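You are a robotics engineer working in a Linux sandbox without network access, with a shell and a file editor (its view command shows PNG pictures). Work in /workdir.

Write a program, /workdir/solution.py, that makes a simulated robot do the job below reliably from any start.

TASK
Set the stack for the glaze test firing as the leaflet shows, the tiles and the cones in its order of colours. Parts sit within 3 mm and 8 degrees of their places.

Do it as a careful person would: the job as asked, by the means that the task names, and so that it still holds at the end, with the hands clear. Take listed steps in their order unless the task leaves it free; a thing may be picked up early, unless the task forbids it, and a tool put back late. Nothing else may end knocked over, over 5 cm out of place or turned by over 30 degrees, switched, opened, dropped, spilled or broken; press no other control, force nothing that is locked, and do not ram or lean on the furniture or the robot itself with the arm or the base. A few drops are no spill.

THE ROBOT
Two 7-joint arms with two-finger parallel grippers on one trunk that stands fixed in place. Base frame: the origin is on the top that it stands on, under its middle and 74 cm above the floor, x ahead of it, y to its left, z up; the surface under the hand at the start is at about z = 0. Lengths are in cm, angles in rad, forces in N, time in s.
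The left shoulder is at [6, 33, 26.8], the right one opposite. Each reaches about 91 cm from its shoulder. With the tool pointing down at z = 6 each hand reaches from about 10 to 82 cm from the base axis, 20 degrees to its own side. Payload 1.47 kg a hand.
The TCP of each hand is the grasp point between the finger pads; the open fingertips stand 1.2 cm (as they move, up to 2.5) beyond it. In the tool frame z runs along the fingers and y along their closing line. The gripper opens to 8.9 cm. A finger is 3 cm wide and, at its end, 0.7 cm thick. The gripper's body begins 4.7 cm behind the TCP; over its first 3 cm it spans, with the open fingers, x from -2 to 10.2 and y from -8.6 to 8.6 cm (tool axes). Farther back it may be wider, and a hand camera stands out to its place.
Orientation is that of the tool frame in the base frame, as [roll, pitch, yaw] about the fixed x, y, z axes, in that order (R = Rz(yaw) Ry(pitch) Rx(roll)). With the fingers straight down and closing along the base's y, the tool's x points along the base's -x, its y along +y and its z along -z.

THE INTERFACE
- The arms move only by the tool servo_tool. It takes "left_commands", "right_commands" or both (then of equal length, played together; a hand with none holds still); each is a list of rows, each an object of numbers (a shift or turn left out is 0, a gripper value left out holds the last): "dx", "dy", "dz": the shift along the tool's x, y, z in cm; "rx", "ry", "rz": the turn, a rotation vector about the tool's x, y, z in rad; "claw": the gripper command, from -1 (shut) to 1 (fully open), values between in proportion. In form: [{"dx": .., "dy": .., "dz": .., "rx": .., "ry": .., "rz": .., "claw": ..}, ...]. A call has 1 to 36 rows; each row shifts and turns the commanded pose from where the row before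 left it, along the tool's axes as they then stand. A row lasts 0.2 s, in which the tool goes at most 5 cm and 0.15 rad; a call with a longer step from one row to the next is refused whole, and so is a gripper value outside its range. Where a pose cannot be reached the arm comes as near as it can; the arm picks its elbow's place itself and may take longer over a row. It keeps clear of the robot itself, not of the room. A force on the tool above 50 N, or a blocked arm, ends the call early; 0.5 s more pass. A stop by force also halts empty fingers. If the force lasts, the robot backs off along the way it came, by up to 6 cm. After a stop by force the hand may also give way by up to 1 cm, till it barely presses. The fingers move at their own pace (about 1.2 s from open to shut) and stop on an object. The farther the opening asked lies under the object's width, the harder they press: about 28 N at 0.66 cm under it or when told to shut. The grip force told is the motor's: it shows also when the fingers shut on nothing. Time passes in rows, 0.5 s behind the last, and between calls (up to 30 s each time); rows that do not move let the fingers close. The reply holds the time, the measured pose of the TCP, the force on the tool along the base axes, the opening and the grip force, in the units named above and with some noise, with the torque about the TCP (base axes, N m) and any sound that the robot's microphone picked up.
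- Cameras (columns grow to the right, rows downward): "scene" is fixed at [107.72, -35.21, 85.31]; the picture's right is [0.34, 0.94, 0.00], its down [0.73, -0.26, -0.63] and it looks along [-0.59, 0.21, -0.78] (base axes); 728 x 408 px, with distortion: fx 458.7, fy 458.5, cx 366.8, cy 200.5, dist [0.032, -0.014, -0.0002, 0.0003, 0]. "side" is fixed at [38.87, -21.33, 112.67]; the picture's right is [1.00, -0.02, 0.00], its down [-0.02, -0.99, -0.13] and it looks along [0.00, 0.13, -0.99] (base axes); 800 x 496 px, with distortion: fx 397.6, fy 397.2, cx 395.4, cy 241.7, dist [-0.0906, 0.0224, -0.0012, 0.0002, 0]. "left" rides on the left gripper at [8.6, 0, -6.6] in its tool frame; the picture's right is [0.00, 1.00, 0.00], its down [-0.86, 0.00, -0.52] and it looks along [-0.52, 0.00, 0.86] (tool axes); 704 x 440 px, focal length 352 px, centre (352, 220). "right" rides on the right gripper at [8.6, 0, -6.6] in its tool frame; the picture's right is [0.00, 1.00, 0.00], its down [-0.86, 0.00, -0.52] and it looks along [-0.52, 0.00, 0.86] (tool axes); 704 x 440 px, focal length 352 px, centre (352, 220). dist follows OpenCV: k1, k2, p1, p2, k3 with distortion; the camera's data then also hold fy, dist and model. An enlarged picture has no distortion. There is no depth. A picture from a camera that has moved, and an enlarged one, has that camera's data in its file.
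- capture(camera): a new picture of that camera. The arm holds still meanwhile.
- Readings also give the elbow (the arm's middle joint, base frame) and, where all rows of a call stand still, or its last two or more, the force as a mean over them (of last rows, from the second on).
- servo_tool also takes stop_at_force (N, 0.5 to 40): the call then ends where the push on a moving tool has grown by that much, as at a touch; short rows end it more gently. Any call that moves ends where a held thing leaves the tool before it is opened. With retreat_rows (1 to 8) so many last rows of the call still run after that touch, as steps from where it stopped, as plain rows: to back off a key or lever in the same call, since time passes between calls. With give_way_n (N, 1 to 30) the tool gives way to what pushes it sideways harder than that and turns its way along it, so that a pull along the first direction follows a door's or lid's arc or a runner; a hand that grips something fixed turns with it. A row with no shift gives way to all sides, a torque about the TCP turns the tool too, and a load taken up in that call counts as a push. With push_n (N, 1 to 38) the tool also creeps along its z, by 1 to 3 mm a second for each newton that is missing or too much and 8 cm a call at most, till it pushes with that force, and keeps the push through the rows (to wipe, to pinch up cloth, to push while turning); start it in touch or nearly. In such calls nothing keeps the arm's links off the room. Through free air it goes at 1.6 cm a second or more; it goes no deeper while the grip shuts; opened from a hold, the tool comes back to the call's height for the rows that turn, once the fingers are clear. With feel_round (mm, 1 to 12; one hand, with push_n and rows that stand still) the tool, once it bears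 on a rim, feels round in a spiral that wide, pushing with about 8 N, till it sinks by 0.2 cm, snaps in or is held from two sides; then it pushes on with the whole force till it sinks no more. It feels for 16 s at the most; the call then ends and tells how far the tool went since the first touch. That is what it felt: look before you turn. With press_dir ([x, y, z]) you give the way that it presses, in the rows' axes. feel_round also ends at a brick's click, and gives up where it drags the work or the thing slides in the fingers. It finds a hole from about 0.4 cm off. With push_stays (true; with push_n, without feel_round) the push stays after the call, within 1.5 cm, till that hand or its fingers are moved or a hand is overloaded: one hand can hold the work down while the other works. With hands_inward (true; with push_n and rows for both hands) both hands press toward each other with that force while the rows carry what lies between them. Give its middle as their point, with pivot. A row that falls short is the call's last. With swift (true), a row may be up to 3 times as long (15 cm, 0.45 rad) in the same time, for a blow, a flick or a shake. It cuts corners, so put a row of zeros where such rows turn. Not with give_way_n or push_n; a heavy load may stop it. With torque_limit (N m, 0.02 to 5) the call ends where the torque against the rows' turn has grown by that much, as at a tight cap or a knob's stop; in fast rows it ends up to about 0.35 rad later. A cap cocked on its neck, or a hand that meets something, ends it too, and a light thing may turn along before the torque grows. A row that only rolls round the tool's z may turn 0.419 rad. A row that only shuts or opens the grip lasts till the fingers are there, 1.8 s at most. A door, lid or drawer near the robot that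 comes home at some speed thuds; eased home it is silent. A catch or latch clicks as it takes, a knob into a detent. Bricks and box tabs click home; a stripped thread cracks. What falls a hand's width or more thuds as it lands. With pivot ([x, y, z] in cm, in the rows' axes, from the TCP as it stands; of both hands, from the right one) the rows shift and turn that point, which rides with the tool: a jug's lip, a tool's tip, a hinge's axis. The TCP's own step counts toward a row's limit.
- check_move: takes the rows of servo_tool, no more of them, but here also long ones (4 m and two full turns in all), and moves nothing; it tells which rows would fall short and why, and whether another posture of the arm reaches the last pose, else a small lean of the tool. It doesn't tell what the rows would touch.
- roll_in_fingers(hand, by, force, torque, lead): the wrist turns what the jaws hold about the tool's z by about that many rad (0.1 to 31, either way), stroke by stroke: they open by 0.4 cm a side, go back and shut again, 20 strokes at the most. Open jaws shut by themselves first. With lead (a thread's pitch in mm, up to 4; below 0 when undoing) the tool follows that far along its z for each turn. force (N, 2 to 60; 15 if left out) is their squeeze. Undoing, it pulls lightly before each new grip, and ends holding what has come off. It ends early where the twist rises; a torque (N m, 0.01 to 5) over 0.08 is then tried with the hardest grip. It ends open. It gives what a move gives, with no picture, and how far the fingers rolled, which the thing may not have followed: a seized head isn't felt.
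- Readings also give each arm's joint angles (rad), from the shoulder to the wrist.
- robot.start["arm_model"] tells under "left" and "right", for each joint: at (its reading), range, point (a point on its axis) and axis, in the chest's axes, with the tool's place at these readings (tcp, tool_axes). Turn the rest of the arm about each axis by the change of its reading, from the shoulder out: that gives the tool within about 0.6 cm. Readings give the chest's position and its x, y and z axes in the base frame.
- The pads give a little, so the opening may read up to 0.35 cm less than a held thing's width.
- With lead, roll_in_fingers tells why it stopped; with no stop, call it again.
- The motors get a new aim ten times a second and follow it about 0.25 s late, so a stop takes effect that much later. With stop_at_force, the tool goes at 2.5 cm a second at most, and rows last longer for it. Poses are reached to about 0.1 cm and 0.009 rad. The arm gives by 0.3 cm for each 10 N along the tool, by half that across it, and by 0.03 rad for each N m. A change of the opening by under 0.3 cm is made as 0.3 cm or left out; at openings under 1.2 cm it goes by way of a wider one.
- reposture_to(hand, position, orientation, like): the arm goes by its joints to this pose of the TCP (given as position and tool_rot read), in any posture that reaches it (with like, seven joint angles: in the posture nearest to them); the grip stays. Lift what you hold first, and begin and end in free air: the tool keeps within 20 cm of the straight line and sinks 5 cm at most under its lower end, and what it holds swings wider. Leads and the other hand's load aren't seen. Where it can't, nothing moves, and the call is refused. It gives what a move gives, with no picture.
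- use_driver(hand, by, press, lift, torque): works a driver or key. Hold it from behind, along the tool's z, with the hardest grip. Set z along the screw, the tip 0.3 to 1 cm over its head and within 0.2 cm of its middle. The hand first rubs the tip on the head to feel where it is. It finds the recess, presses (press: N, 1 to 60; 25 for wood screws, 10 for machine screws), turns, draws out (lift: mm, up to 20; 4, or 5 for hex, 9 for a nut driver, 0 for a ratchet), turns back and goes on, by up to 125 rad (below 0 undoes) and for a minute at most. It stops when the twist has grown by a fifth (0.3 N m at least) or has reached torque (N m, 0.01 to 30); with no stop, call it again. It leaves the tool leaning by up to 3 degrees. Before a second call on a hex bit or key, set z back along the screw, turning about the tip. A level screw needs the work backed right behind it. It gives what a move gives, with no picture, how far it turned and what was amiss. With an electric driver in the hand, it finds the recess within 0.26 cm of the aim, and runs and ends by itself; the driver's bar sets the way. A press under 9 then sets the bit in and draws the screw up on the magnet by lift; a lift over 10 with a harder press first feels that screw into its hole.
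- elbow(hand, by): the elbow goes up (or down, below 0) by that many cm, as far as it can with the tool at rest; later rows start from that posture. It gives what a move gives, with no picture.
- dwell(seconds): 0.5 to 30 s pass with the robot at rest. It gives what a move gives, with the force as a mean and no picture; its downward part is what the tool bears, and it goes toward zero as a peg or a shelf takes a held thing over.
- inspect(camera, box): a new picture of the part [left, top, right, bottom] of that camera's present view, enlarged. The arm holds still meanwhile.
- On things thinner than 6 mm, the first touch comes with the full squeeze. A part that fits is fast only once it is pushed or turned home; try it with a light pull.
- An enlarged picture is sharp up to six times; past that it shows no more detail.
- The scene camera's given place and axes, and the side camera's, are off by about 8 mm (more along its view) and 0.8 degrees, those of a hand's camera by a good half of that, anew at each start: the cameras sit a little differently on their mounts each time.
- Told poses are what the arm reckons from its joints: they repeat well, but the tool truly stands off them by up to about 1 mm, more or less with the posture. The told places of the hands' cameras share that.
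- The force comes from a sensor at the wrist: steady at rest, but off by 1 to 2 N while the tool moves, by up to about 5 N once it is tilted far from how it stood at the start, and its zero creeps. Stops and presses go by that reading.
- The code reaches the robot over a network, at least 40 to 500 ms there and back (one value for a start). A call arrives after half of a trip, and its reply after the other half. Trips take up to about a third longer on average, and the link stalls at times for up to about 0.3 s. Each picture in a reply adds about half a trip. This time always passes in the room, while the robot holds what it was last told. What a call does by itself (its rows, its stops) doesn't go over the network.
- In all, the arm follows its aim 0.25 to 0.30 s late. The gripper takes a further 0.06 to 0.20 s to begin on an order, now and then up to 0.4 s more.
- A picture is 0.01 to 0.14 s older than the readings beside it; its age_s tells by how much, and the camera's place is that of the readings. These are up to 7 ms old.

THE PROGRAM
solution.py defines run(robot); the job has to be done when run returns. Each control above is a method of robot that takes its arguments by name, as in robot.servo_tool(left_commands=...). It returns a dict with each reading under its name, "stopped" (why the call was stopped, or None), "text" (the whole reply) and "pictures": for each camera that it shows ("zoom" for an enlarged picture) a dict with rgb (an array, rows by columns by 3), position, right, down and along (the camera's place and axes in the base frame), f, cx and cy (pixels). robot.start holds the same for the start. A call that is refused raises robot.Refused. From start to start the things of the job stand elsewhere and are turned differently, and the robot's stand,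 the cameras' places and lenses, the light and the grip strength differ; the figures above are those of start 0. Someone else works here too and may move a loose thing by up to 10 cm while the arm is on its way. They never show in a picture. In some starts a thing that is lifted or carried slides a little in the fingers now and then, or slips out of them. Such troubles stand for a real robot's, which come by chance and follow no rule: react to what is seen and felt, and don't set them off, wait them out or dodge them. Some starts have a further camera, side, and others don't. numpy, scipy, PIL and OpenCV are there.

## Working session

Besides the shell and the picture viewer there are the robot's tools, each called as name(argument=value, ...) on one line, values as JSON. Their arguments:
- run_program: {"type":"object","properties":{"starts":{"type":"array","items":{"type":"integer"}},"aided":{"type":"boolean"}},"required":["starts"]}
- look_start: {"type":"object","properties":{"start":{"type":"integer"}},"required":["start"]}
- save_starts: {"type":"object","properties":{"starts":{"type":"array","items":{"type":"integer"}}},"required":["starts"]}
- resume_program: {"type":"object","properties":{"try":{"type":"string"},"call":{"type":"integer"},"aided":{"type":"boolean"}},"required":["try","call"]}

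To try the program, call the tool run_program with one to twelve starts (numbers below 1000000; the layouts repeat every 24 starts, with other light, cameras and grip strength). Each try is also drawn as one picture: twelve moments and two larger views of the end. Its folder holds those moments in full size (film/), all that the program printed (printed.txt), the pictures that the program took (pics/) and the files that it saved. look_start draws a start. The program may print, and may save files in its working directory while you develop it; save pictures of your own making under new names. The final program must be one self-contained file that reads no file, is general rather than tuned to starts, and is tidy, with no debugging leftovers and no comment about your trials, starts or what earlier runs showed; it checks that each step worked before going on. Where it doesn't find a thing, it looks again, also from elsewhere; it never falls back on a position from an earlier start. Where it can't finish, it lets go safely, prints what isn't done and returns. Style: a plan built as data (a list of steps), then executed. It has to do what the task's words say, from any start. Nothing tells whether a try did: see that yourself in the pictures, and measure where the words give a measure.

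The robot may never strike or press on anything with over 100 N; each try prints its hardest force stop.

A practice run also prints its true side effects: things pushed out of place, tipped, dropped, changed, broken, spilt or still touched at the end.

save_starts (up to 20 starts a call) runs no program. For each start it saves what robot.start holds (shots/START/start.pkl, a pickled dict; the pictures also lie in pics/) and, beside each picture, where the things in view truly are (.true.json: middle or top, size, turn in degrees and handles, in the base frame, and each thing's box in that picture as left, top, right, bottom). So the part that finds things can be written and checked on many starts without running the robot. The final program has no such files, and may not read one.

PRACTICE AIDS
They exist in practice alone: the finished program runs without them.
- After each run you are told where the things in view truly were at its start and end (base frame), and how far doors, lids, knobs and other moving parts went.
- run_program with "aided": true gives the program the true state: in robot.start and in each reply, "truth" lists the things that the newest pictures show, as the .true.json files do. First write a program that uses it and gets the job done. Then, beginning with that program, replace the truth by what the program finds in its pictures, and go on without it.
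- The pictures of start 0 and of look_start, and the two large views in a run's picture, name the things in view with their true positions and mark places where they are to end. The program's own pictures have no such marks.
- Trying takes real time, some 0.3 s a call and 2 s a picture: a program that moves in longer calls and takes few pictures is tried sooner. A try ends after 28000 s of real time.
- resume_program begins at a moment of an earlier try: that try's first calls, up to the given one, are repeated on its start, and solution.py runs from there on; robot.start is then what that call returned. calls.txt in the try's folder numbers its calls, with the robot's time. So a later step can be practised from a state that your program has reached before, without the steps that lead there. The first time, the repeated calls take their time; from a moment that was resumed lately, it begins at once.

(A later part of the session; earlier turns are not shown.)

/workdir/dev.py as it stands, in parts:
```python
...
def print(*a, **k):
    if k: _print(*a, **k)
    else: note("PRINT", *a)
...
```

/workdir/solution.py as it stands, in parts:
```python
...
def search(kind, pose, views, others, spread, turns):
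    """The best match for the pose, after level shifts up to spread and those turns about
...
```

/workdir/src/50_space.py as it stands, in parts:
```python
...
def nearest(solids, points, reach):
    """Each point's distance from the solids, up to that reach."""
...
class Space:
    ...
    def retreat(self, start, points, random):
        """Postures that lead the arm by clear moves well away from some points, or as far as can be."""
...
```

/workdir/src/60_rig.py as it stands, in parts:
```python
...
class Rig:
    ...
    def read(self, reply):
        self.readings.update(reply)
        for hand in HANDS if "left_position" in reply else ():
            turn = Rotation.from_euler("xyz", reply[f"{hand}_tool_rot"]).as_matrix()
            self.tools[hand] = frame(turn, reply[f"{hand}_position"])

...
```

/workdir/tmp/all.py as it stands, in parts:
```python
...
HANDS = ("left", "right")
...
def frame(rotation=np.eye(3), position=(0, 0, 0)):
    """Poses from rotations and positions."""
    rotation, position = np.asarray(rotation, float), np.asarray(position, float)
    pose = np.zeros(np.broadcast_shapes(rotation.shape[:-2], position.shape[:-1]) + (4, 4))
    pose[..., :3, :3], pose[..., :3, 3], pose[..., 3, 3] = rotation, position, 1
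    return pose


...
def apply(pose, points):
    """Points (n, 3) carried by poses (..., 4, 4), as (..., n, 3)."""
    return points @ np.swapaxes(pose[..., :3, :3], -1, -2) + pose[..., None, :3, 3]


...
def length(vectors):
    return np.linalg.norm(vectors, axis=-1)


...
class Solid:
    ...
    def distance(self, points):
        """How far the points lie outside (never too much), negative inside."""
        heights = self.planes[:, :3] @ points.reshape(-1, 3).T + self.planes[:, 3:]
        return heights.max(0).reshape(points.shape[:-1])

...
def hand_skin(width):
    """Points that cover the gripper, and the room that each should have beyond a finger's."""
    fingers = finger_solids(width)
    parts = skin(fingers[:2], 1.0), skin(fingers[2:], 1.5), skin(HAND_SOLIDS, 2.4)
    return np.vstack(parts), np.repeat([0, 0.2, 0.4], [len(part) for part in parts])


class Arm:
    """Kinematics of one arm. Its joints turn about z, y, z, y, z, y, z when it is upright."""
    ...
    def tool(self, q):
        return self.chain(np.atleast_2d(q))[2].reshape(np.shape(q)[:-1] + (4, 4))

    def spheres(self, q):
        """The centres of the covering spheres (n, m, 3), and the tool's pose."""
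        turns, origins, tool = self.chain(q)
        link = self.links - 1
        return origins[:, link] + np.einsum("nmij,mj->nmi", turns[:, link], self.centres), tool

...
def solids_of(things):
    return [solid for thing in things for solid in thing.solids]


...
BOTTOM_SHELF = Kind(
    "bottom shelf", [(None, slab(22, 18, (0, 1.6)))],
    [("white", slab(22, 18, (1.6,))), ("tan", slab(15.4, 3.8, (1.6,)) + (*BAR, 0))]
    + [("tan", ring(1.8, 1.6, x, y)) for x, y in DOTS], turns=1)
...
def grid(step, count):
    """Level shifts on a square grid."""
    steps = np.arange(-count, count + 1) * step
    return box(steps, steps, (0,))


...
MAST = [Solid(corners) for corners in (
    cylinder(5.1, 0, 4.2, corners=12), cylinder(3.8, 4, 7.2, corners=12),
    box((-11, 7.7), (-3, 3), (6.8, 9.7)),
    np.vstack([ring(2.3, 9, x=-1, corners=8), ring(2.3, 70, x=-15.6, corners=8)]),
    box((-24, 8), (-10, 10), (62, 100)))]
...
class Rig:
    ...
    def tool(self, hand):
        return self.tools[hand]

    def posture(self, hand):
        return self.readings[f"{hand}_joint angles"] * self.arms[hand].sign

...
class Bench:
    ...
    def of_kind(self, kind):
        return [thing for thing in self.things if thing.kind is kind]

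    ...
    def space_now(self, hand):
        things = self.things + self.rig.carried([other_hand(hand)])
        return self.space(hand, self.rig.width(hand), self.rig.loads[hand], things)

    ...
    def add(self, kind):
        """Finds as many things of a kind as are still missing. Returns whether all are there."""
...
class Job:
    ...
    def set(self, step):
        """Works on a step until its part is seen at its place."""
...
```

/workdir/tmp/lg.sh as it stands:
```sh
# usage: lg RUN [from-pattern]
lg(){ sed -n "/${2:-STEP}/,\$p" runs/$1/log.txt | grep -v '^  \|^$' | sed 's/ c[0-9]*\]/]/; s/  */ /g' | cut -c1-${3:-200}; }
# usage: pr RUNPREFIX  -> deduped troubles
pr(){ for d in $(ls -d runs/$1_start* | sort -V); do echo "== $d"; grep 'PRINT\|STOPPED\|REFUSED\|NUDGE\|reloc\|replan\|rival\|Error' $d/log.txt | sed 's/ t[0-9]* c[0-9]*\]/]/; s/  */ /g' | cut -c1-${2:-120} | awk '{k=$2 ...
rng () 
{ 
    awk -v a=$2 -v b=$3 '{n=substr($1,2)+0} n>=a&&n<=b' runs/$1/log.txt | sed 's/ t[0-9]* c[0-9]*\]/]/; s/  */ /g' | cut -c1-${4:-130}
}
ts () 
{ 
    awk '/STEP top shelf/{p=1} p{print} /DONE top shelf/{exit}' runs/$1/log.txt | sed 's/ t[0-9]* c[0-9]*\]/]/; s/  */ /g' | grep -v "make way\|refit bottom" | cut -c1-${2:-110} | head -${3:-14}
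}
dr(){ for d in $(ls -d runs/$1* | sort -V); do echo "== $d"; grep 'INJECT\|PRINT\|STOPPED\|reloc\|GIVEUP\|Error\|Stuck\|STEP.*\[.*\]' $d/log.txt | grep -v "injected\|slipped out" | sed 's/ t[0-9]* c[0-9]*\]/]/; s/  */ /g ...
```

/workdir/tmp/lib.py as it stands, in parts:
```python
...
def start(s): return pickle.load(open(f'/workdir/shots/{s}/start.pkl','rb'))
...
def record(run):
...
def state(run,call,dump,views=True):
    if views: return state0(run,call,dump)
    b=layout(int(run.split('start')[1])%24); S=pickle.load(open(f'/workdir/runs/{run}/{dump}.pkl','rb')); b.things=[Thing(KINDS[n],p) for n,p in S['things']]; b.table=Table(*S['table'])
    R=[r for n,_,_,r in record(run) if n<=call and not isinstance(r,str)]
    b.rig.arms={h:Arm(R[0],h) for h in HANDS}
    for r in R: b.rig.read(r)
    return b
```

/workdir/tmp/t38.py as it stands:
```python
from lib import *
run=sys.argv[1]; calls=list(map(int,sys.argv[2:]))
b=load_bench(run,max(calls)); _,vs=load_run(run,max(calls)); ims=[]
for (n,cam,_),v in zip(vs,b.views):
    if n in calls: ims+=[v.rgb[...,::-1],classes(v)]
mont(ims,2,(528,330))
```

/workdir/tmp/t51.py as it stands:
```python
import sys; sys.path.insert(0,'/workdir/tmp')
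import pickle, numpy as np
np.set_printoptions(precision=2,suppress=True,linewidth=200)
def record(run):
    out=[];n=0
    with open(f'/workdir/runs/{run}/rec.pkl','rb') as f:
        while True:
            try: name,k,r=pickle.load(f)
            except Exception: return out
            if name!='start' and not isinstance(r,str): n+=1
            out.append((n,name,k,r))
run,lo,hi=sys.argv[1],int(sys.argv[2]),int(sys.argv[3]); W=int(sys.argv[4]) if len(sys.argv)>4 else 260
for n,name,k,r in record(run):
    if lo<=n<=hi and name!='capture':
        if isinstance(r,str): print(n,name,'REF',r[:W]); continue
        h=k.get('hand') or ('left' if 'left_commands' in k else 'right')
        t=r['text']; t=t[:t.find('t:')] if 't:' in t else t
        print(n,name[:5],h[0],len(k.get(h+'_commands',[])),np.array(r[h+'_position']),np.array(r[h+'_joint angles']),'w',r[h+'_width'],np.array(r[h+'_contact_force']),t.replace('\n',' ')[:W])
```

```bash
cd /workdir && . tmp/lg.sh; rng 029_start120 190 226 170; echo; rng 029_start130 256 272 170; cd tmp; python t51.py 029_start120 216 221 | cut -c1-260; python t51.py 029_start130 262 266 | cut -c1-260; OMP_NUM_THREADS=1 python t38.py 029_start120 199 201
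```

```text
[190] in hand [0.92, 0.89, 0.88, 0.31, 0.25, 0.14, 0.13] [-0. 0. 0.] [ 0. 0. -0.] ERR[ 0.12 0.09 -0.11] 0.0
[190] refit bottom shelf 0.89 552 [-0.01 0.01] ERR[0.01 0.04 0. ] 0.1
[190] hover 1 [ 0.09 -0.02]
[191] down (0, 0) -0.04 True [-0.2, -0.3, 0.9]
[195] refit bottom shelf 0.9 301 [-0.01 -0. ] ERR[-0. 0.04 0. ] 0.1
[195] refit prop 0.87 125 [-0.12 -0.02] ERR[ 0.02 0.06 -0.07] 0.0
[195] DONE prop 2 [0.08]
[195] STEP prop right 10 direct
[196] make way left 1
[199] track prop 0.65 0.88 139 [0.05 0.05] ERR[ 0.03 0.08 -0.08] 0.0
[201] track prop 0.09 0.44 75 [0. 0.01] ERR[ 0.03 0.09 -0.08] 0.0
[201] prop []
[201] PRINT prop 3: the prop is not where it was.
[202] cover 0 1.0
[204] cover 1 0.538
[206] cover 2 0.332
[208] cover 3 0.187
[210] prop [(4.0, 8.0, 1.52), (2.0, 12.0, 0.61)]
[210] prop [(4.0, 8.0, 0.93), (5.0, 4.0, 0.68)]
[210] sought [(3.7, 7.9, 2.9, 1.0, 0.72), (3.7, 7.9, 2.9, 1.0, 0.83)]
[210] relocated prop [-0. -0.1 0. ] 1.0 ERR[ 0.02 0.03 -0.08] 0.0
[210] STEP prop right 15 direct
[214] track prop 0.62 0.75 136 [-0.11 -0.01] ERR[-0.09 0.01 -0.08] 0.0
[216] track prop 0.69 0.62 134 [-0.03 0.01] ERR[-0.12 0.02 -0.08] 0.0
[219] PRINT prop 3: the right hand falls short.
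[220] STEP prop right 12 direct
[221] make way left 1
[225] track prop 0.59 0.88 139 [0.15 0.03] ERR[ 0.02 0.05 -0.08] 0.0

[258] track extension 0.82 0.82 101 [-0.02 0.04] ERR[0.01 0.03 0. ] 0.0
[262] track extension 0.78 0.75 100 [-0.02 -0.04] ERR[-0.01 -0.01 0. ] 0.0
[265] PRINT extension 3: the right hand falls short.
[266] STEP extension right 16 direct
[270] track extension 0.83 0.88 95 [-0.01 0. ] ERR[-0.02 -0.01 0. ] 0.0
[272] track extension 0.6 0.88 32 [-0.02 0.03] ERR[-0.04 0.02 0. ] 0.0
217 servo r 9 [4.13 8.06 5.65] [ 0.11  1.1   1.26  2.17 -0.4   1.02  1.39] w 4.37 [-0.4  0.   0.3] 
218 servo r 2 [4.14 8.06 5.66] [ 0.11  1.1   1.26  2.17 -0.4   1.02  1.39] w 4.37 [-0.6 -0.1  0.3] 
219 servo r 2 [4.14 8.06 5.66] [ 0.11  1.1   1.26  2.17 -0.4   1.02  1.39] w 4.37 [-0.5  0.   0.3] 
220 servo r 12 [ 7.83  9.09 14.97] [ 0.01  1.01  1.44  2.05 -0.28  1.25  1.39] w 4.37 [-0.4 -0.1  0.3] 
221 servo r 1 [ 7.82  9.08 14.94] [ 0.01  1.01  1.44  2.05 -0.28  1.25  1.39] w 4.37 [-0.5  0.2  0.2] 
263 servo r 9 [7.92 3.08 5.99] [ 0.52  0.4   0.87  2.24 -0.01  1.07  0.63] w 4.4 [-0.3  0.1  0.5] 
264 servo r 9 [7.93 3.08 5.99] [ 0.52  0.4   0.87  2.24 -0.01  1.07  0.63] w 4.4 [-0.2  0.1  0.6] 
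265 servo r 9 [7.93 3.08 5.99] [ 0.52  0.4   0.87  2.24 -0.01  1.07  0.63] w 4.4 [-0.1  0.   0.4] 
266 servo r 12 [10.68  5.88 12.8 ] [0.46 0.35 0.92 2.06 0.02 1.3  0.61] w 4.4 [-0.1  0.   0.2] 
```

View /workdir/tmp/a.png

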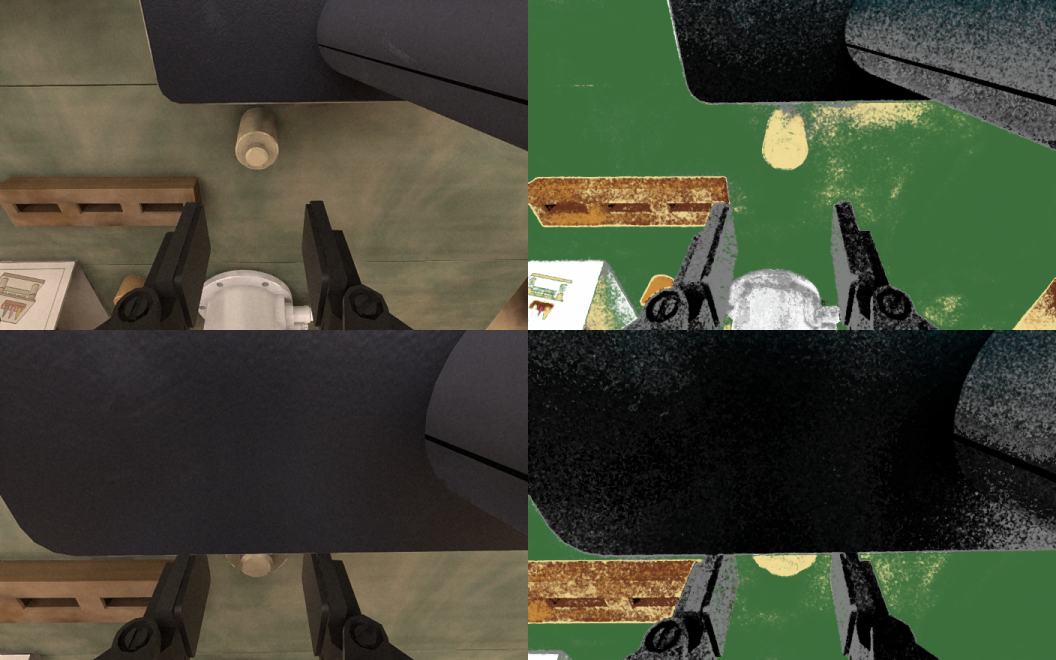

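```bash
cd /workdir && grep -n "MAST\|BEHIND" src/*.py | head -20; grep -n -B3 -A10 "^MAST" src/*.py | cut -c1-150; grep -l "falls short" runs/02[1-9]*/log.txt | while read f; do echo "$f $(grep 'falls short' $f | cut -c1-80 | tr '\n' ' ')"; done; sed -n '/^class Space/,/def clear/p' src/50_space.py | head -90; cat tmp/t51.py
```

```text
src/50_space.py:13:MAST = [Solid(corners) for corners in (
src/50_space.py:18:BEHIND = Solid(box((-100, -28), (-100, 100), (-1, 32)))
src/60_rig.py:45:        solids, centres, radii = MAST + solids_of(self.carried() if loaded else []), [], []
src/70_bench.py:38:        solids = [*MAST, BEHIND, *other.column, *solids_of(things)]
src/75_planner.py:103:        room = nearest(MAST + solids_of(self.things), places + (0, 0, 1), 20) - self.kind.radius
src/50_space.py-10-FAR = 5.0               # more room than this does not matter
src/50_space.py-11-
src/50_space.py-12-# The camera mast between the arms, and the space behind the robot's table.
src/50_space.py:13:MAST = [Solid(corners) for corners in (
src/50_space.py-14-    cylinder(5.1, 0, 4.2, corners=12), cylinder(3.8, 4, 7.2, corners=12),
src/50_space.py-15-    box((-11, 7.7), (-3, 3), (6.8, 9.7)),
src/50_space.py-16-    np.vstack([ring(2.3, 9, x=-1, corners=8), ring(2.3, 70, x=-15.6, corners=8)]),
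src/50_space.py-17-    box((-24, 8), (-10, 10), (62, 100)))]
src/50_space.py-18-BEHIND = Solid(box((-100, -28), (-100, 100), (-1, 32)))
src/50_space.py-19-
src/50_space.py-20-
src/50_space.py-21-def wall_solids(wall):
src/50_space.py-22-    """The wall and the shelf on it, from the pose of the table's back edge (x into the wall)."""
src/50_space.py-23-    return [Solid(box(xs, (-200, 200), zs)).moved(wall)
runs/022_start25/log.txt [237 t498 c81] PRINT prop 2: the left hand falls short. [246 t517 c84] PRINT prop 2: the left hand falls short. [466 t975 c144] PRINT extension 3: the left hand falls short. [473 t989 c148] PRINT extension 3: the left hand falls short. [480 t1004 c151] PRINT extension 3: the left hand falls short. [487 t1018 c155] PRINT extension 3: the left hand falls short. [498 t1040 c158] PRINT extension 3: the left hand falls short. [505 t1054 c160] PRINT extension 3: the left hand falls short. 
runs/025_start58/log.txt [253 t508 c107] PRINT extension 3: the right hand falls short. 
runs/026_start67/log.txt [226 t467 c90] PRINT extension 1: the right hand falls short. 
runs/026_start71/log.txt [149 t360 c85] PRINT prop 1: the right hand falls short. 
runs/027_start91/log.txt [45 t116 c37] PRINT setter: the right hand falls short. 
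runs/028_start106/log.txt [271 t484 c74] PRINT extension 3: the right hand falls short. 
runs/029_start120/log.txt [219 t440 c88] PRINT prop 3: the right hand falls short. 
runs/029_start130/log.txt [265 t544 c102] PRINT extension 3: the right hand falls short. 
class Space:
    """The room that an arm has among solids, above a floor and beside the other arm's spheres.

    load is what the hand holds, as a thing in the tool's axes.
    """

    def __init__(self, arm, solids, spheres, width, load=None, floor=0.0):
        self.arm, self.solids, self.spheres, self.floor, self.load = arm, solids, spheres, floor, load
        self.points, self.extra = hand_skin(round(width, 1))
        self.body, self.fingers = (self.points[(self.extra > 0.3) == body] for body in (True, False))
        self.bulk = HAND_SOLIDS[:3]
        if load:
            more = apply(load.pose, load.kind.skin)
            self.points, self.extra = np.vstack([self.points, more]), np.r_[self.extra, 0 * more[:, 0]]
            self.bulk = self.bulk + load.solids
        self.peaks = np.vstack([s.corners[::len(s.corners) // 9 + 1] for s in solids])

    def hand_room(self, tools):
        points = apply(tools, self.points)
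        room = nearest(self.solids + self.arm.column, points.reshape(-1, 3), TRAVEL_ROOM + 1)
        room = np.minimum(room.reshape(points.shape[:2]), points[..., 2] - self.floor) - self.extra
        pose, peak = np.nonzero(length(self.peaks - tools[:, None, :3, 3]) < 25)
        local = np.einsum("nji,nj->ni", tools[pose, :3, :3], self.peaks[peak] - tools[pose, :3, 3])
        column = self.arm.column[0].distance(apply(tools, self.body)) - COLUMN_ROOM
        shield = self.arm.shield.distance(apply(tools, self.fingers))
        room = np.hstack([room, column, shield - 4 * self.extra[:len(self.fingers)]]).min(1)
        np.minimum.at(room, pose, nearest(self.bulk, local, TRAVEL_ROOM + 1))
        return room

    def arm_room(self, q):
        centres, tools = self.arm.spheres(q)
        links, radii = self.arm.links, self.arm.radii
        outer = centres[:, links < 7]
        room = nearest(self.solids, outer.reshape(-1, 3), FAR + 7).reshape(outer.shape[:2])
        room = np.minimum(room, outer[..., 2] - self.floor * (links[links < 7] > 4))
        room = (room - radii[links < 7]).min(1)
        column = self.arm.column[0].distance(centres[:, (links > 4) & (links < 7)])
        room = np.minimum(room, column.min(1) - 5)
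        if self.load:
            corners = apply(tools @ self.load.pose, self.load.kind.corners[:8])
            centres = np.concatenate([centres, corners], 1)
            links, radii = np.r_[links, [7] * 8], np.r_[radii, [1] * 8]
        for these, (those, sizes) in (
                (links > 0, self.spheres),
                (links > 5, (centres[:, links < 4], radii[links < 4] - 1)),
                (links > 6, (centres[:, links == 4], radii[links == 4] - 1))):
            apart = length(centres[:, these, None] - those[..., None, :, :])
            room = np.minimum(room, (apart - radii[these, None] - sizes).min((1, 2)))
        return room - ARM_ROOM

    def room(self, q):
        room = self.arm_room(q)
        free = room > -2
        if free.any():
            room[free] = np.minimum(room[free], self.hand_room(self.arm.tool(q[free])))
        return room

    def lean(self, tools):
        """How far a shelf in the hand leans; any other load may lean as it likes."""
        if not self.load or self.load.kind is not TOP_SHELF:
            return np.zeros(len(tools))
        return np.arccos((tools @ self.load.pose)[:, 2, 2].clip(-1, 1))

    def passable(self, starts, ends):
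        """Which of these straight moves of the joints are clear and keep to the arm's rules."""
        first, last = self.arm.tool(starts)[:, :3, 3], self.arm.tool(ends)[:, :3, 3]
        rooms = np.c_[self.room(starts), self.room(ends)] - 0.3
        sweep = np.abs(ends - starts) @ (40, 40, 30, 30, 15, 15, 8)
        good = (starts[:, 5] * ends[:, 5] > 0) | (self.load is None)
        for parts in 2 ** np.arange(1, 8):
            index = np.repeat(np.flatnonzero(good & (sweep / parts > 1.5)), parts // 2)
            if not len(index):
                break
            share = np.resize(np.arange(1, parts, 2) / parts, len(index))[:, None]
            q = starts[index] + share * (ends - starts)[index]
            tools, a, b = self.arm.tool(q), first[index], last[index]
            tcp = tools[:, :3, 3]
            along = np.sum((tcp - a) * (b - a), axis=1) / (length(b - a) ** 2 + 1e-6)
            fine = ((length(tcp - a - along.clip(0, 1)[:, None] * (b - a)) < 16)
                    & (tcp[:, 2] > np.minimum(a[:, 2], b[:, 2]) - 3.5) & (self.lean(tools) < 0.2))
            good[index[~fine]] = False
            needed = (rooms[index] + 0.05 * sweep[index, None] * np.c_[share, 1 - share]).min(1)
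            index, q, needed = (a[good[index]] for a in (index, q, needed))
            if len(index):
                good[index[self.room(q) < needed.clip(max=TRAVEL_ROOM)]] = False
        return good

    def raised(self, q, height):
        tools = self.arm.tool(q)
        for share in (0.25, 0.5, 0.75, 1):
import sys; sys.path.insert(0,'/workdir/tmp')
import pickle, numpy as np
np.set_printoptions(precision=2,suppress=True,linewidth=200)
def record(run):
    out=[];n=0
    with open(f'/workdir/runs/{run}/rec.pkl','rb') as f:
        while True:
            try: name,k,r=pickle.load(f)
            except Exception: return out
            if name!='start' and not isinstance(r,str): n+=1
            out.append((n,name,k,r))
run,lo,hi=sys.argv[1],int(sys.argv[2]),int(sys.argv[3]); W=int(sys.argv[4]) if len(sys.argv)>4 else 260
for n,name,k,r in record(run):
    if lo<=n<=hi and name!='capture':
        if isinstance(r,str): print(n,name,'REF',r[:W]); continue
        h=k.get('hand') or ('left' if 'left_commands' in k else 'right')
        t=r['text']; t=t[:t.find('t:')] if 't:' in t else t
        print(n,name[:5],h[0],len(k.get(h+'_commands',[])),np.array(r[h+'_position']),np.array(r[h+'_joint angles']),'w',r[h+'_width'],np.array(r[h+'_contact_force']),t.replace('\n',' ')[:W])
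```

```bash
cd /workdir/tmp && sed -n '/def glide/,/def slew/p;/def on_aim/,/^$/p' ../src/60_rig.py | head -60; cat > t107.py <<'E'
from lib import *
import re
pts,extra=hand_skin(4.4); body=pts[extra>.3]; fing=pts[extra<=.3]
rows=[]
for f in sorted(glob.glob('/workdir/runs/02[5-9]*/log.txt')):
    run=f.split('/')[-2]; L=open(f).read(); short=[int(x) for x in re.findall(r'\[(\d+) [^\]]*\] PRINT[^\n]*falls short',L)]
    R=record(run); arms={h:Arm(R[0][3],h) for h in HANDS}
    for n,name,k,r in R:
        if name!='servo_tool' or isinstance(r,str): continue
        h='left' if 'left_commands' in k else 'right'; a=arms[h]; q=np.array(r[h+'_joint angles'])*a.sign
        T=frame(Rotation.from_euler('xyz',r[h+'_tool_rot']).as_matrix(),r[h+'_position'])
        if n in short or length(T[:2,3])<16:
            c=a.spheres(q[None])[0][0]
            db=[round(float(s.distance(apply(T,body)).min()),1) for s in MAST[:4]]; df=min(s.distance(apply(T,fing)).min() for s in MAST)
            da=min((s.distance(c[a.links<7])-a.radii[a.links<7]).min() for s in MAST)
            rows.append((n in short,any(0<m-n<3 for m in short),min(db),run[1:],n,h[0],T[:3,3].round(1),db,round(df,1),round(da,1),'col',round(a.column[0].distance(apply(T,body)).min(),1),round(a.shield.distance(apply(T,fing)).min(),1),q.round(2)))
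for r in rows:
    if r[0]: print(*r[3:])
print(); seen=set()
for r in sorted((r for r in rows if not r[0] and not r[1]),key=lambda r:r[2]):
    key=(r[3],r[4]//8)
    if key not in seen and len(seen)<22: seen.add(key); print(*r[3:-1])
E
OMP_NUM_THREADS=1 python t107.py
```

```text
    def on_aim(self, hand):
        distance, angle = gap(self.aims[hand], self.tool(hand))
        return distance < 0.15 and angle < 0.014

    def glide(self, hand, poses, pace, guard=None):
        """Moves the tool through the poses, pace cm a row. Returns why it stopped, or None.

        The rows go on from the last aim, unless the tool stands well off it.
        """
        rows, here = [], self.aims[hand] if self.on_aim(hand) else self.tool(hand)
        for pose in poses:
            distance, angle = gap(here, pose)
            count = max(1, int(np.ceil(max(distance / pace, angle / min(0.12, 0.06 * pace)))))
            path = [between(here, pose, n / count) for n in range(count + 1)]
            for a, b in itertools.pairwise(path):
                step = inverse(a) @ b
                values = (*step[:3, 3], *rotation_vector(step[:3, :3]))
                rows.append(dict(zip(("dx", "dy", "dz", "rx", "ry", "rz"), map(float, values))))
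            here = pose
        options, self.aims[hand] = {"stop_at_force": guard} if guard else {}, here
        for n in range(0, len(rows), 36):
            reply = self.call("servo_tool", **{f"{hand}_commands": rows[n:n + 36]}, **options)
            if reply["stopped"]:
                return reply["stopped"]
        return None

    def slew(self, hand, posture):
25_start58 253 r [7.9 3.1 6. ] [5.8, 4.4, 1.7, 6.5] 0.6 6.2 col 28.0 25.6 [ 0.5   0.4   0.88  2.25 -0.    1.07  0.62]
26_start67 226 r [49.2 13.5 16.5] [40.1, 41.4, 35.8, 45.8] 39.9 11.7 col 52.6 49.6 [ 0.28  0.79  0.83  1.32 -0.58  1.28  1.13]
26_start71 149 r [ 27.1 -28.2  22. ] [28.5, 29.6, 19.1, 33.1] 17.6 9.2 col 13.6 10.2 [ 3.06  0.61 -2.72  2.55  0.01  1.52 -0.41]
27_start91 45 r [26.1  3.3 12.7] [15.0, 14.2, 9.5, 18.8] 14.1 14.9 col 30.1 27.2 [-0.3   1.44  1.82  2.23 -1.29  1.72 -0.61]
28_start106 271 r [7.9 3.1 6. ] [5.7, 4.4, 1.6, 6.5] 0.6 6.1 col 28.0 25.6 [ 0.52  0.39  0.87  2.25 -0.    1.07  0.62]
29_start120 219 r [4.1 8.1 5.7] [5.1, 4.1, 1.1, 7.0] 0.3 3.4 col 30.6 28.5 [ 0.11  1.1   1.26  2.17 -0.4   1.02  1.39]
29_start130 265 r [7.9 3.1 6. ] [5.7, 4.4, 1.6, 6.5] 0.6 6.0 col 28.0 25.6 [ 0.52  0.4   0.87  2.24 -0.    1.07  0.63]

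25_start59 291 r [13.4  3.   3.1] [4.2, 5.3, 0.7, 7.5] 1.3 4.8 col 28.0 27.8
29_start131 276 r [13.4  3.   3.1] [4.1, 5.2, 0.7, 7.4] 1.3 4.8 col 27.9 27.8
26_start67 253 r [  2.6 -11.6   3.5] [3.3, 2.2, 1.0, 2.8] 2.5 3.6 col 9.2 11.5
25_start51 133 l [6.1 8.1 5.2] [5.1, 2.1, 1.1, 1.8] 1.9 3.7 col 10.6 16.1
25_start52 148 l [ 9.5 -6.5  5. ] [5.6, 5.0, 1.1, 4.9] 1.5 7.3 col 28.1 27.0
27_start75 146 l [6.1 8.2 5.3] [5.1, 2.1, 1.1, 1.8] 2.0 3.7 col 10.5 16.1
27_start91 255 r [  2.6 -11.7   3.4] [3.2, 2.1, 1.1, 2.9] 2.7 3.7 col 9.1 11.3
27_start91 256 r [  2.6 -11.7   3.4] [3.2, 2.1, 1.1, 2.9] 2.7 3.7 col 9.1 11.3
28_start115 255 r [  2.6 -11.7   3.4] [3.2, 2.2, 1.1, 2.9] 2.7 3.7 col 9.1 11.4
28_start115 256 r [  2.6 -11.7   3.4] [3.2, 2.2, 1.1, 2.9] 2.7 3.7 col 9.1 11.4
28_start91 262 r [  2.6 -11.7   3.4] [3.2, 2.2, 1.1, 2.9] 2.7 3.7 col 9.1 11.3
29_start120 182 r [ 5.8 -7.3  5. ] [5.6, 2.6, 1.1, 2.8] 1.7 4.8 col 9.5 16.5
25_start48 208 r [4.8 8.1 5. ] [5.3, 6.0, 1.2, 8.2] 0.8 6.4 col 31.5 28.8
29_start120 228 r [4.7 8.2 5. ] [5.3, 6.0, 1.2, 8.2] 0.8 6.2 col 31.5 28.9
29_start123 139 l [6.  8.2 5.3] [5.1, 2.1, 1.2, 1.8] 1.9 3.7 col 10.6 16.1
29_start124 152 l [ 9.6 -6.3  4.9] [5.5, 3.1, 1.2, 4.8] 2.3 7.2 col 22.7 30.6
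25_start53 475 r [15.4  0.8  4.4] [6.2, 3.8, 1.3, 6.0] 3.7 6.6 col 24.1 21.4
25_start58 56 r [14.7 -3.6  2.9] [4.8, 5.6, 1.3, 8.0] 0.8 5.2 col 19.4 20.7
26_start66 249 r [9.3 9.9 3. ] [4.2, 2.4, 1.3, 3.3] 2.3 5.3 col 31.1 29.4
26_start68 154 r [14.2 -0.3  5. ] [5.5, 5.1, 1.3, 7.7] 1.2 7.2 col 22.6 22.5
29_start125 485 l [15.2  1.1  4.4] [6.8, 3.8, 1.3, 4.1] 4.9 6.7 col 21.9 19.7
26_start71 241 l [ 9.2 -6.9  3. ] [4.1, 4.0, 1.4, 4.3] 2.0 5.4 col 28.2 28.6
```

```bash
cd /workdir && cat build.py && python build.py final && cat > tmp/lint.py <<'E'
import ast,builtins,re,symtable
src=open('/workdir/solution.py').read(); tree=ast.parse(src)
loads=[n.id for n in ast.walk(tree) if isinstance(n,ast.Name) and isinstance(n.ctx,ast.Load)]
attrs=[n.attr for n in ast.walk(tree) if isinstance(n,ast.Attribute) and isinstance(n.ctx,ast.Load)]
top=symtable.symtable(src,'s','exec'); G={s.get_name() for s in top.get_symbols() if s.is_assigned() or s.is_imported()}
print('unused globals',[g for g in G if g not in loads])
def walk(t):
    for s in t.get_symbols():
        if s.is_global() and s.is_referenced() and s.get_name() not in G and not hasattr(builtins,s.get_name()): print('undefined',s.get_name(),t.get_name())
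    for c in t.get_children(): walk(c)
walk(top)
for c in ast.walk(tree):
    if isinstance(c,ast.ClassDef):
        for f in c.body:
            if isinstance(f,ast.FunctionDef) and f.name not in attrs and not f.name.startswith('__'): print('unused method',c.name,f.name)
    if isinstance(c,ast.FunctionDef):
        L={n.id for n in ast.walk(c) if isinstance(n,ast.Name) and isinstance(n.ctx,ast.Load)}
        for n in {n.id for n in ast.walk(c) if isinstance(n,ast.Name) and isinstance(n.ctx,ast.Store)}|{a.arg for a in c.args.args}:
            if n not in L and n not in('_','self'): print('unused local',c.name,n)
print('stored only',{n.attr for n in ast.walk(tree) if isinstance(n,ast.Attribute) and isinstance(n.ctx,ast.Store)}-set(attrs))
print('long',[(i,len(l)) for i,l in enumerate(src.split('\n'),1) if len(l)>104])
for i,l in enumerate(src.split('\n'),1):
    if re.search(r'\b(note|dump|off)\(|open\(|pickle|truth|#D|\btrial run|layout|start \d|debug|TODO',l): print(i,l)
print(len(src.split('\n')),'lines')
E
python tmp/lint.py; sed -n 1,36p solution.py; grep -n "print(" solution.py
```

```text
import glob,sys
s=''.join(open(f).read() for f in sorted(glob.glob('/workdir/src/*.py')))
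if 'final' in sys.argv: s=''.join(l for l in s.splitlines(True) if not l.rstrip().endswith('#D'))
else: s+=open('/workdir/dev.py').read()
open('/workdir/solution.py','w').write(s); compile(s,'solution.py','exec'); print(len(s.splitlines()),'lines')
2739 lines
unused globals ['_', 'run']
stored only set()
long []
2740 lines
"""Sets the stack for the glaze test firing, as the leaflet shows it.

The hand cameras survey the table and are calibrated on the marked shelf. Each part is
then found again from close by, gripped, measured in the fingers, set down under a force
guard and checked in a last picture. Lengths are in cm, angles in rad; a pose is a 4 x 4
matrix in the base frame.
"""
import contextlib
import copy
import functools
import itertools
from collections import namedtuple

import cv2
import numpy as np
from scipy.ndimage import gaussian_filter1d
from scipy.spatial import ConvexHull, cKDTree
from scipy.spatial.transform import Rotation

HANDS = ("left", "right")


def other_hand(hand):
    return HANDS[hand == "left"]


class Trouble(Exception):
    """A step did not go as planned."""


class Stuck(Exception):
    """A step has failed in spite of all retries."""


# ---------------------------------------------------------------------------- geometry

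1683:                    print(f"Choosing another viewpoint: {trouble}.")
2660:                print(f"{slip}.".capitalize())
2684:                print(f"{step.name}: {trouble}.")
2729:        print(f"Nothing is set: {trouble}.")
2737:            print(f"Stopped: {failure}. Not done: {', '.join(step.name for step in plan[number:])}.")
2739:    print("The stack is set as the leaflet shows it.")
```

```bash
cd /workdir && python - <<'E'
import tokenize,ast
src=open('solution.py').read()
with open('solution.py','rb') as f:
    C=[(t.start[0],t.string) for t in tokenize.tokenize(f.readline) if t.type==tokenize.COMMENT]
for n,c in C: print(n,c[:130])
E
```

```text
35 # ---------------------------------------------------------------------------- geometry
151 # --------------------------------------------------------------------------- the robot
154 # Spheres that cover the right arm, as (link, from, to, radius, count) in the axes of each
155 # link. The left arm is its mirror image.
240 # The robot keeps the fingers out of this oval round the arm's foot.
292 # The elbow swivels about that line until the forearm is square to the sixth axis.
323 # --------------------------------------------------------------------------- the things
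325 # Points along the edges of convex patches: the edge's direction, its two faces, and the
326 # middle and colour of its patch.
348 # Where the jaws take a thing: a point between the pads, its width there along y, and how
349 # much worse this is than the best place.
459 # How deep a part sinks into or onto the one that takes it.
468 # The sheet's axes from its top left corner, and where on it the tiles and cones are drawn.
474 # ------------------------------------------------------------------------------ pictures
476 # Each material's spread in hue, and its tones from light to shade as redness, yellowness
477 # and log brightness, all taken against the table's.
633 # ------------------------------------------------------------ finding and measuring things
635 # The share of a thing's visible edge points that meet an edge in the pictures, and their count.
637 # How far a hand camera may sit off its told place, and a hand off the arm's reckoning.
914 # ------------------------------------------------------------------------ room to move in
916 # kept around the hand and its load on free moves
917 # and where such a move turns
918 # kept around the fingers beside a part
919 # kept around the arm's links on top of either
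920 # the robot finds no way to a wrist that is straighter than this
921 # the robot keeps the body of a hand this far from its arm's column
922 # an arm that makes way takes the middles of its links this far off
923 # more room than this does not matter
925 # The camera mast between the arms, and the space behind the robot's table.
1180 # ------------------------------------------------------------------- grips and approaches
1182 # the jaws open this much wider than the part
1183 # a look from close by is taken this far back along the fingers
1184 # a low shelf is raised to this lean before it leaves its rest
1185 # How far the jaws are tilted to get under a low shelf, how far they then reach over its
1186 # edge, and the cost of that.
1189 # tool is the tool's pose in the part's axes while the part is carried. Jaws that come askew
1190 # turn the part by up to that angle as they shut, so it has to be set down and taken anew.
1192 # A way of meeting a part at a pose. grip is the grip, turned by one of the part's symmetries;
1193 # empty and loaded are the tool's poses from the part outward; the postures are those at the
1194 # part and at the ends of these ways.
1355 # ----------------------------------------------------------------------- driving the arms
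1363 # the camera in the tool's axes, per picture
1367 # things with their poses in the tool's axes
1473 # ------------------------------------------------------------------- the table and the wall
1530 # ------------------------------------------------------------------- what is on the table
1541 # the hands stay above all that is not found yet
1542 # hands and tool poses with which there was trouble
1883 # ---------------------------------------------------------------------- planning a transfer
1885 # A station that a hand goes to, and the postures that lead there.
1887 # A hand, the stations at which it takes a thing and sets it down, and the cost of that.
2100 # ------------------------------------------------------------- picking up and setting down
2102 # N; a guarded move ends at this force
2103 # the last look is taken this far above where a part first touches
2104 # jaws that stand closer than this hold nothing
2106 # a load is sought this much lower in the fingers
2107 # Where a part that sits on a rim is tried next: along the camera's view, and across it.
2133 # how the thing in each hand last showed to that hand's camera
2495 # ------------------------------------------------------------------------------- the job
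2497 # A part, the step whose part it stands on, and its pose in that part's axes.
2499 # A look from some sides at the parts of some steps, after which those that are off are set again.
2501 # a part that is farther off than this is corrected
2502 # and after some corrections, or in a slot, it may be this far off
2534 # The leg that a hand is on, the grip on the load, and the load's place (None: the table).
```

```bash
cd /workdir && sed -n 1,11p src/50_space.py; sed -n '/    def retreat/,$p' src/50_space.py; cat > tmp/t108.py <<'E'
from lib import *
import os
out=[]
for f in sorted(glob.glob('/workdir/runs/02[89]*/after_check of the upper level.pkl')):
    run=f.split('/')[-2]; R=[r for n,_,_,r in record(run) if not isinstance(r,str)]
    b=state(run,10000,'after_check of the upper level',False); sh=b.of_kind(BOTTOM_SHELF)[0]
    S=solids_of(t for t in b.things if length((t.middle-sh.middle)[:2])<12)
    d=[round(float(nearest(S,apply(b.rig.tool(h),hand_skin(4.)[0]),60).min()),1) for h in HANDS]
    pts=sh.middle+grid(12,1)+(0,0,15); t0=time.time()
    rt=[b.space_now(h).retreat(b.rig.posture(h),pts,b.random) for h in HANDS]
    e=[round(float(nearest(S,apply(b.rig.arms[h].tool(r[-1][None])[0],hand_skin(4.)[0]),60).min()),1) if r else r for h,r in zip(HANDS,rt)]
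    print(run,d,[len(r) if r else r for r in rt],e,round(time.time()-t0,1))
E
cd tmp; OMP_NUM_THREADS=1 python t108.py
```

```text
# ------------------------------------------------------------------------ room to move in

TRAVEL_ROOM = 2.0       # kept around the hand and its load on free moves
WAYPOINT_ROOM = 2.4     # and where such a move turns
TIGHT_ROOM = 0.15       # kept around the fingers beside a part
ARM_ROOM = 1.2          # kept around the arm's links on top of either
BENT_WRIST = 0.3        # the robot finds no way to a wrist that is straighter than this
COLUMN_ROOM = 3.0       # the robot keeps the body of a hand this far from its arm's column
WELL_AWAY = 20.0        # an arm that makes way takes the middles of its links this far off
FAR = 5.0               # more room than this does not matter

    def retreat(self, start, points, random):
        """Postures that lead the arm by clear moves well away from some points, or as far as can be."""
        tree, points = [(0.0, [start])], cKDTree(points)

        def rate(q):
            """How far the arm is from the points, and the merit of that."""
            centres, tools = self.arm.spheres(q)
            far = points.query(centres[:, self.arm.links > 2])[0]
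            least = far.min(1)
            return least, (3 * least.clip(max=WELL_AWAY) + least.clip(max=26) + far.clip(max=26).mean(1)
                           - 4 * tools[:, 2, 2] - 1.5 * travel_time(q, start))

        for n in range(16):
            tips = ends_of(tree)[1]
            least, merits = rate(tips)
            if n != 1 and least[merits.argmax()] > WELL_AWAY - n / 4:
                break
            q = self.sprouts(tree, tips[np.argsort(-merits)[:3 * n + 3]], random)
            self.grow(tree, q[np.argsort(random.normal(0, 5 * n, len(q)) - rate(q)[1])[:80]])
        return self.shortened(tree[rate(ends_of(tree)[1])[1].argmax()][1], True)

    def shortened(self, path, direct):
        """The path without its start and without the postures that can be left out."""
        path, kept, here = np.array(path), [], 0
        while here < len(path) - 1:
            clear = self.passable(np.tile(path[here], (len(path) - here - 1, 1)), path[here + 1:])
            clear[-1] &= direct or here > 0
            here += 1 + max(np.flatnonzero(clear), default=0)
            kept.append(path[here])
        return kept


def ends_of(tree):
    """The costs and the last postures of a tree's paths."""
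    return np.array([cost for cost, _ in tree]), np.array([path[-1] for _, path in tree])


def sag(arm, q):
    """How far the upper arm leans past the point at which the robot raises its elbow by itself."""
    elbow, wrist = arm.chain(q)[1][:, 3:5, 2].T
    return np.abs(q[:, 1]) - np.where(wrist > elbow + 12, 0.9, 1.2)


def easy(arm, q):
    """Which postures the robot readily takes and leaves."""
    return (arm.room_in_joints(q) > 0.25) & (sag(arm, q) < 0) & (q[:, 5] > BENT_WRIST)


def travel_time(a, b):
    """About how many seconds a move between postures takes; the wrist is slow to bend over."""
    change = np.abs(a - b)
    return (1.2 * change.any(-1) + 0.8 * change.max(-1) + 0.5 * change @ (1, 1, 0.8, 0.8, 0.5, 0.5, 0.1)
            + 5 * (a[..., 5] * b[..., 5] < 0))


028_start103 [24.0, 5.0] [[], 1] [[], 23.0] 0.9
028_start105 [17.3, 34.0] [[], []] [[], []] 0.0
028_start106 [20.0, 17.9] [[], []] [[], []] 0.0
028_start109 [13.4, 12.0] [1, 1] [20.2, 21.3] 1.7
028_start110 [13.6, 7.2] [1, 1] [23.1, 21.5] 1.6
028_start114 [17.8, 3.4] [[], 1] [[], 26.0] 1.4
028_start115 [14.9, 35.4] [1, []] [22.5, []] 0.5
028_start117 [14.6, 5.0] [1, 1] [21.1, 23.0] 1.6
028_start119 [5.0, 16.9] [1, []] [20.6, []] 0.6
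028_start91 [14.3, 13.0] [1, 1] [27.4, 22.9] 1.1
028_start95 [5.0, 18.9] [1, []] [18.3, []] 0.4
029_start120 [21.1, 17.8] [[], []] [[], []] 0.0
029_start121 [14.2, 18.0] [[], []] [[], []] 0.0
029_start122 [15.6, 15.3] [[], 1] [[], 21.2] 0.7
029_start123 [34.6, 19.0] [[], []] [[], []] 0.0
029_start124 [30.5, 17.0] [[], []] [[], []] 0.0
029_start125 [16.8, 16.6] [[], []] [[], []] 0.0
029_start126 [12.2, 24.4] [1, []] [22.8, []] 1.1
029_start127 [15.6, 35.3] [[], []] [[], []] 0.0
029_start128 [27.2, 14.8] [[], 1] [[], 22.1] 1.1
029_start129 [12.1, 29.2] [1, []] [24.1, []] 0.5
029_start130 [18.2, 4.9] [[], 1] [[], 21.8] 1.2
029_start131 [10.2, 11.3] [1, 1] [22.3, 22.7] 1.6
```

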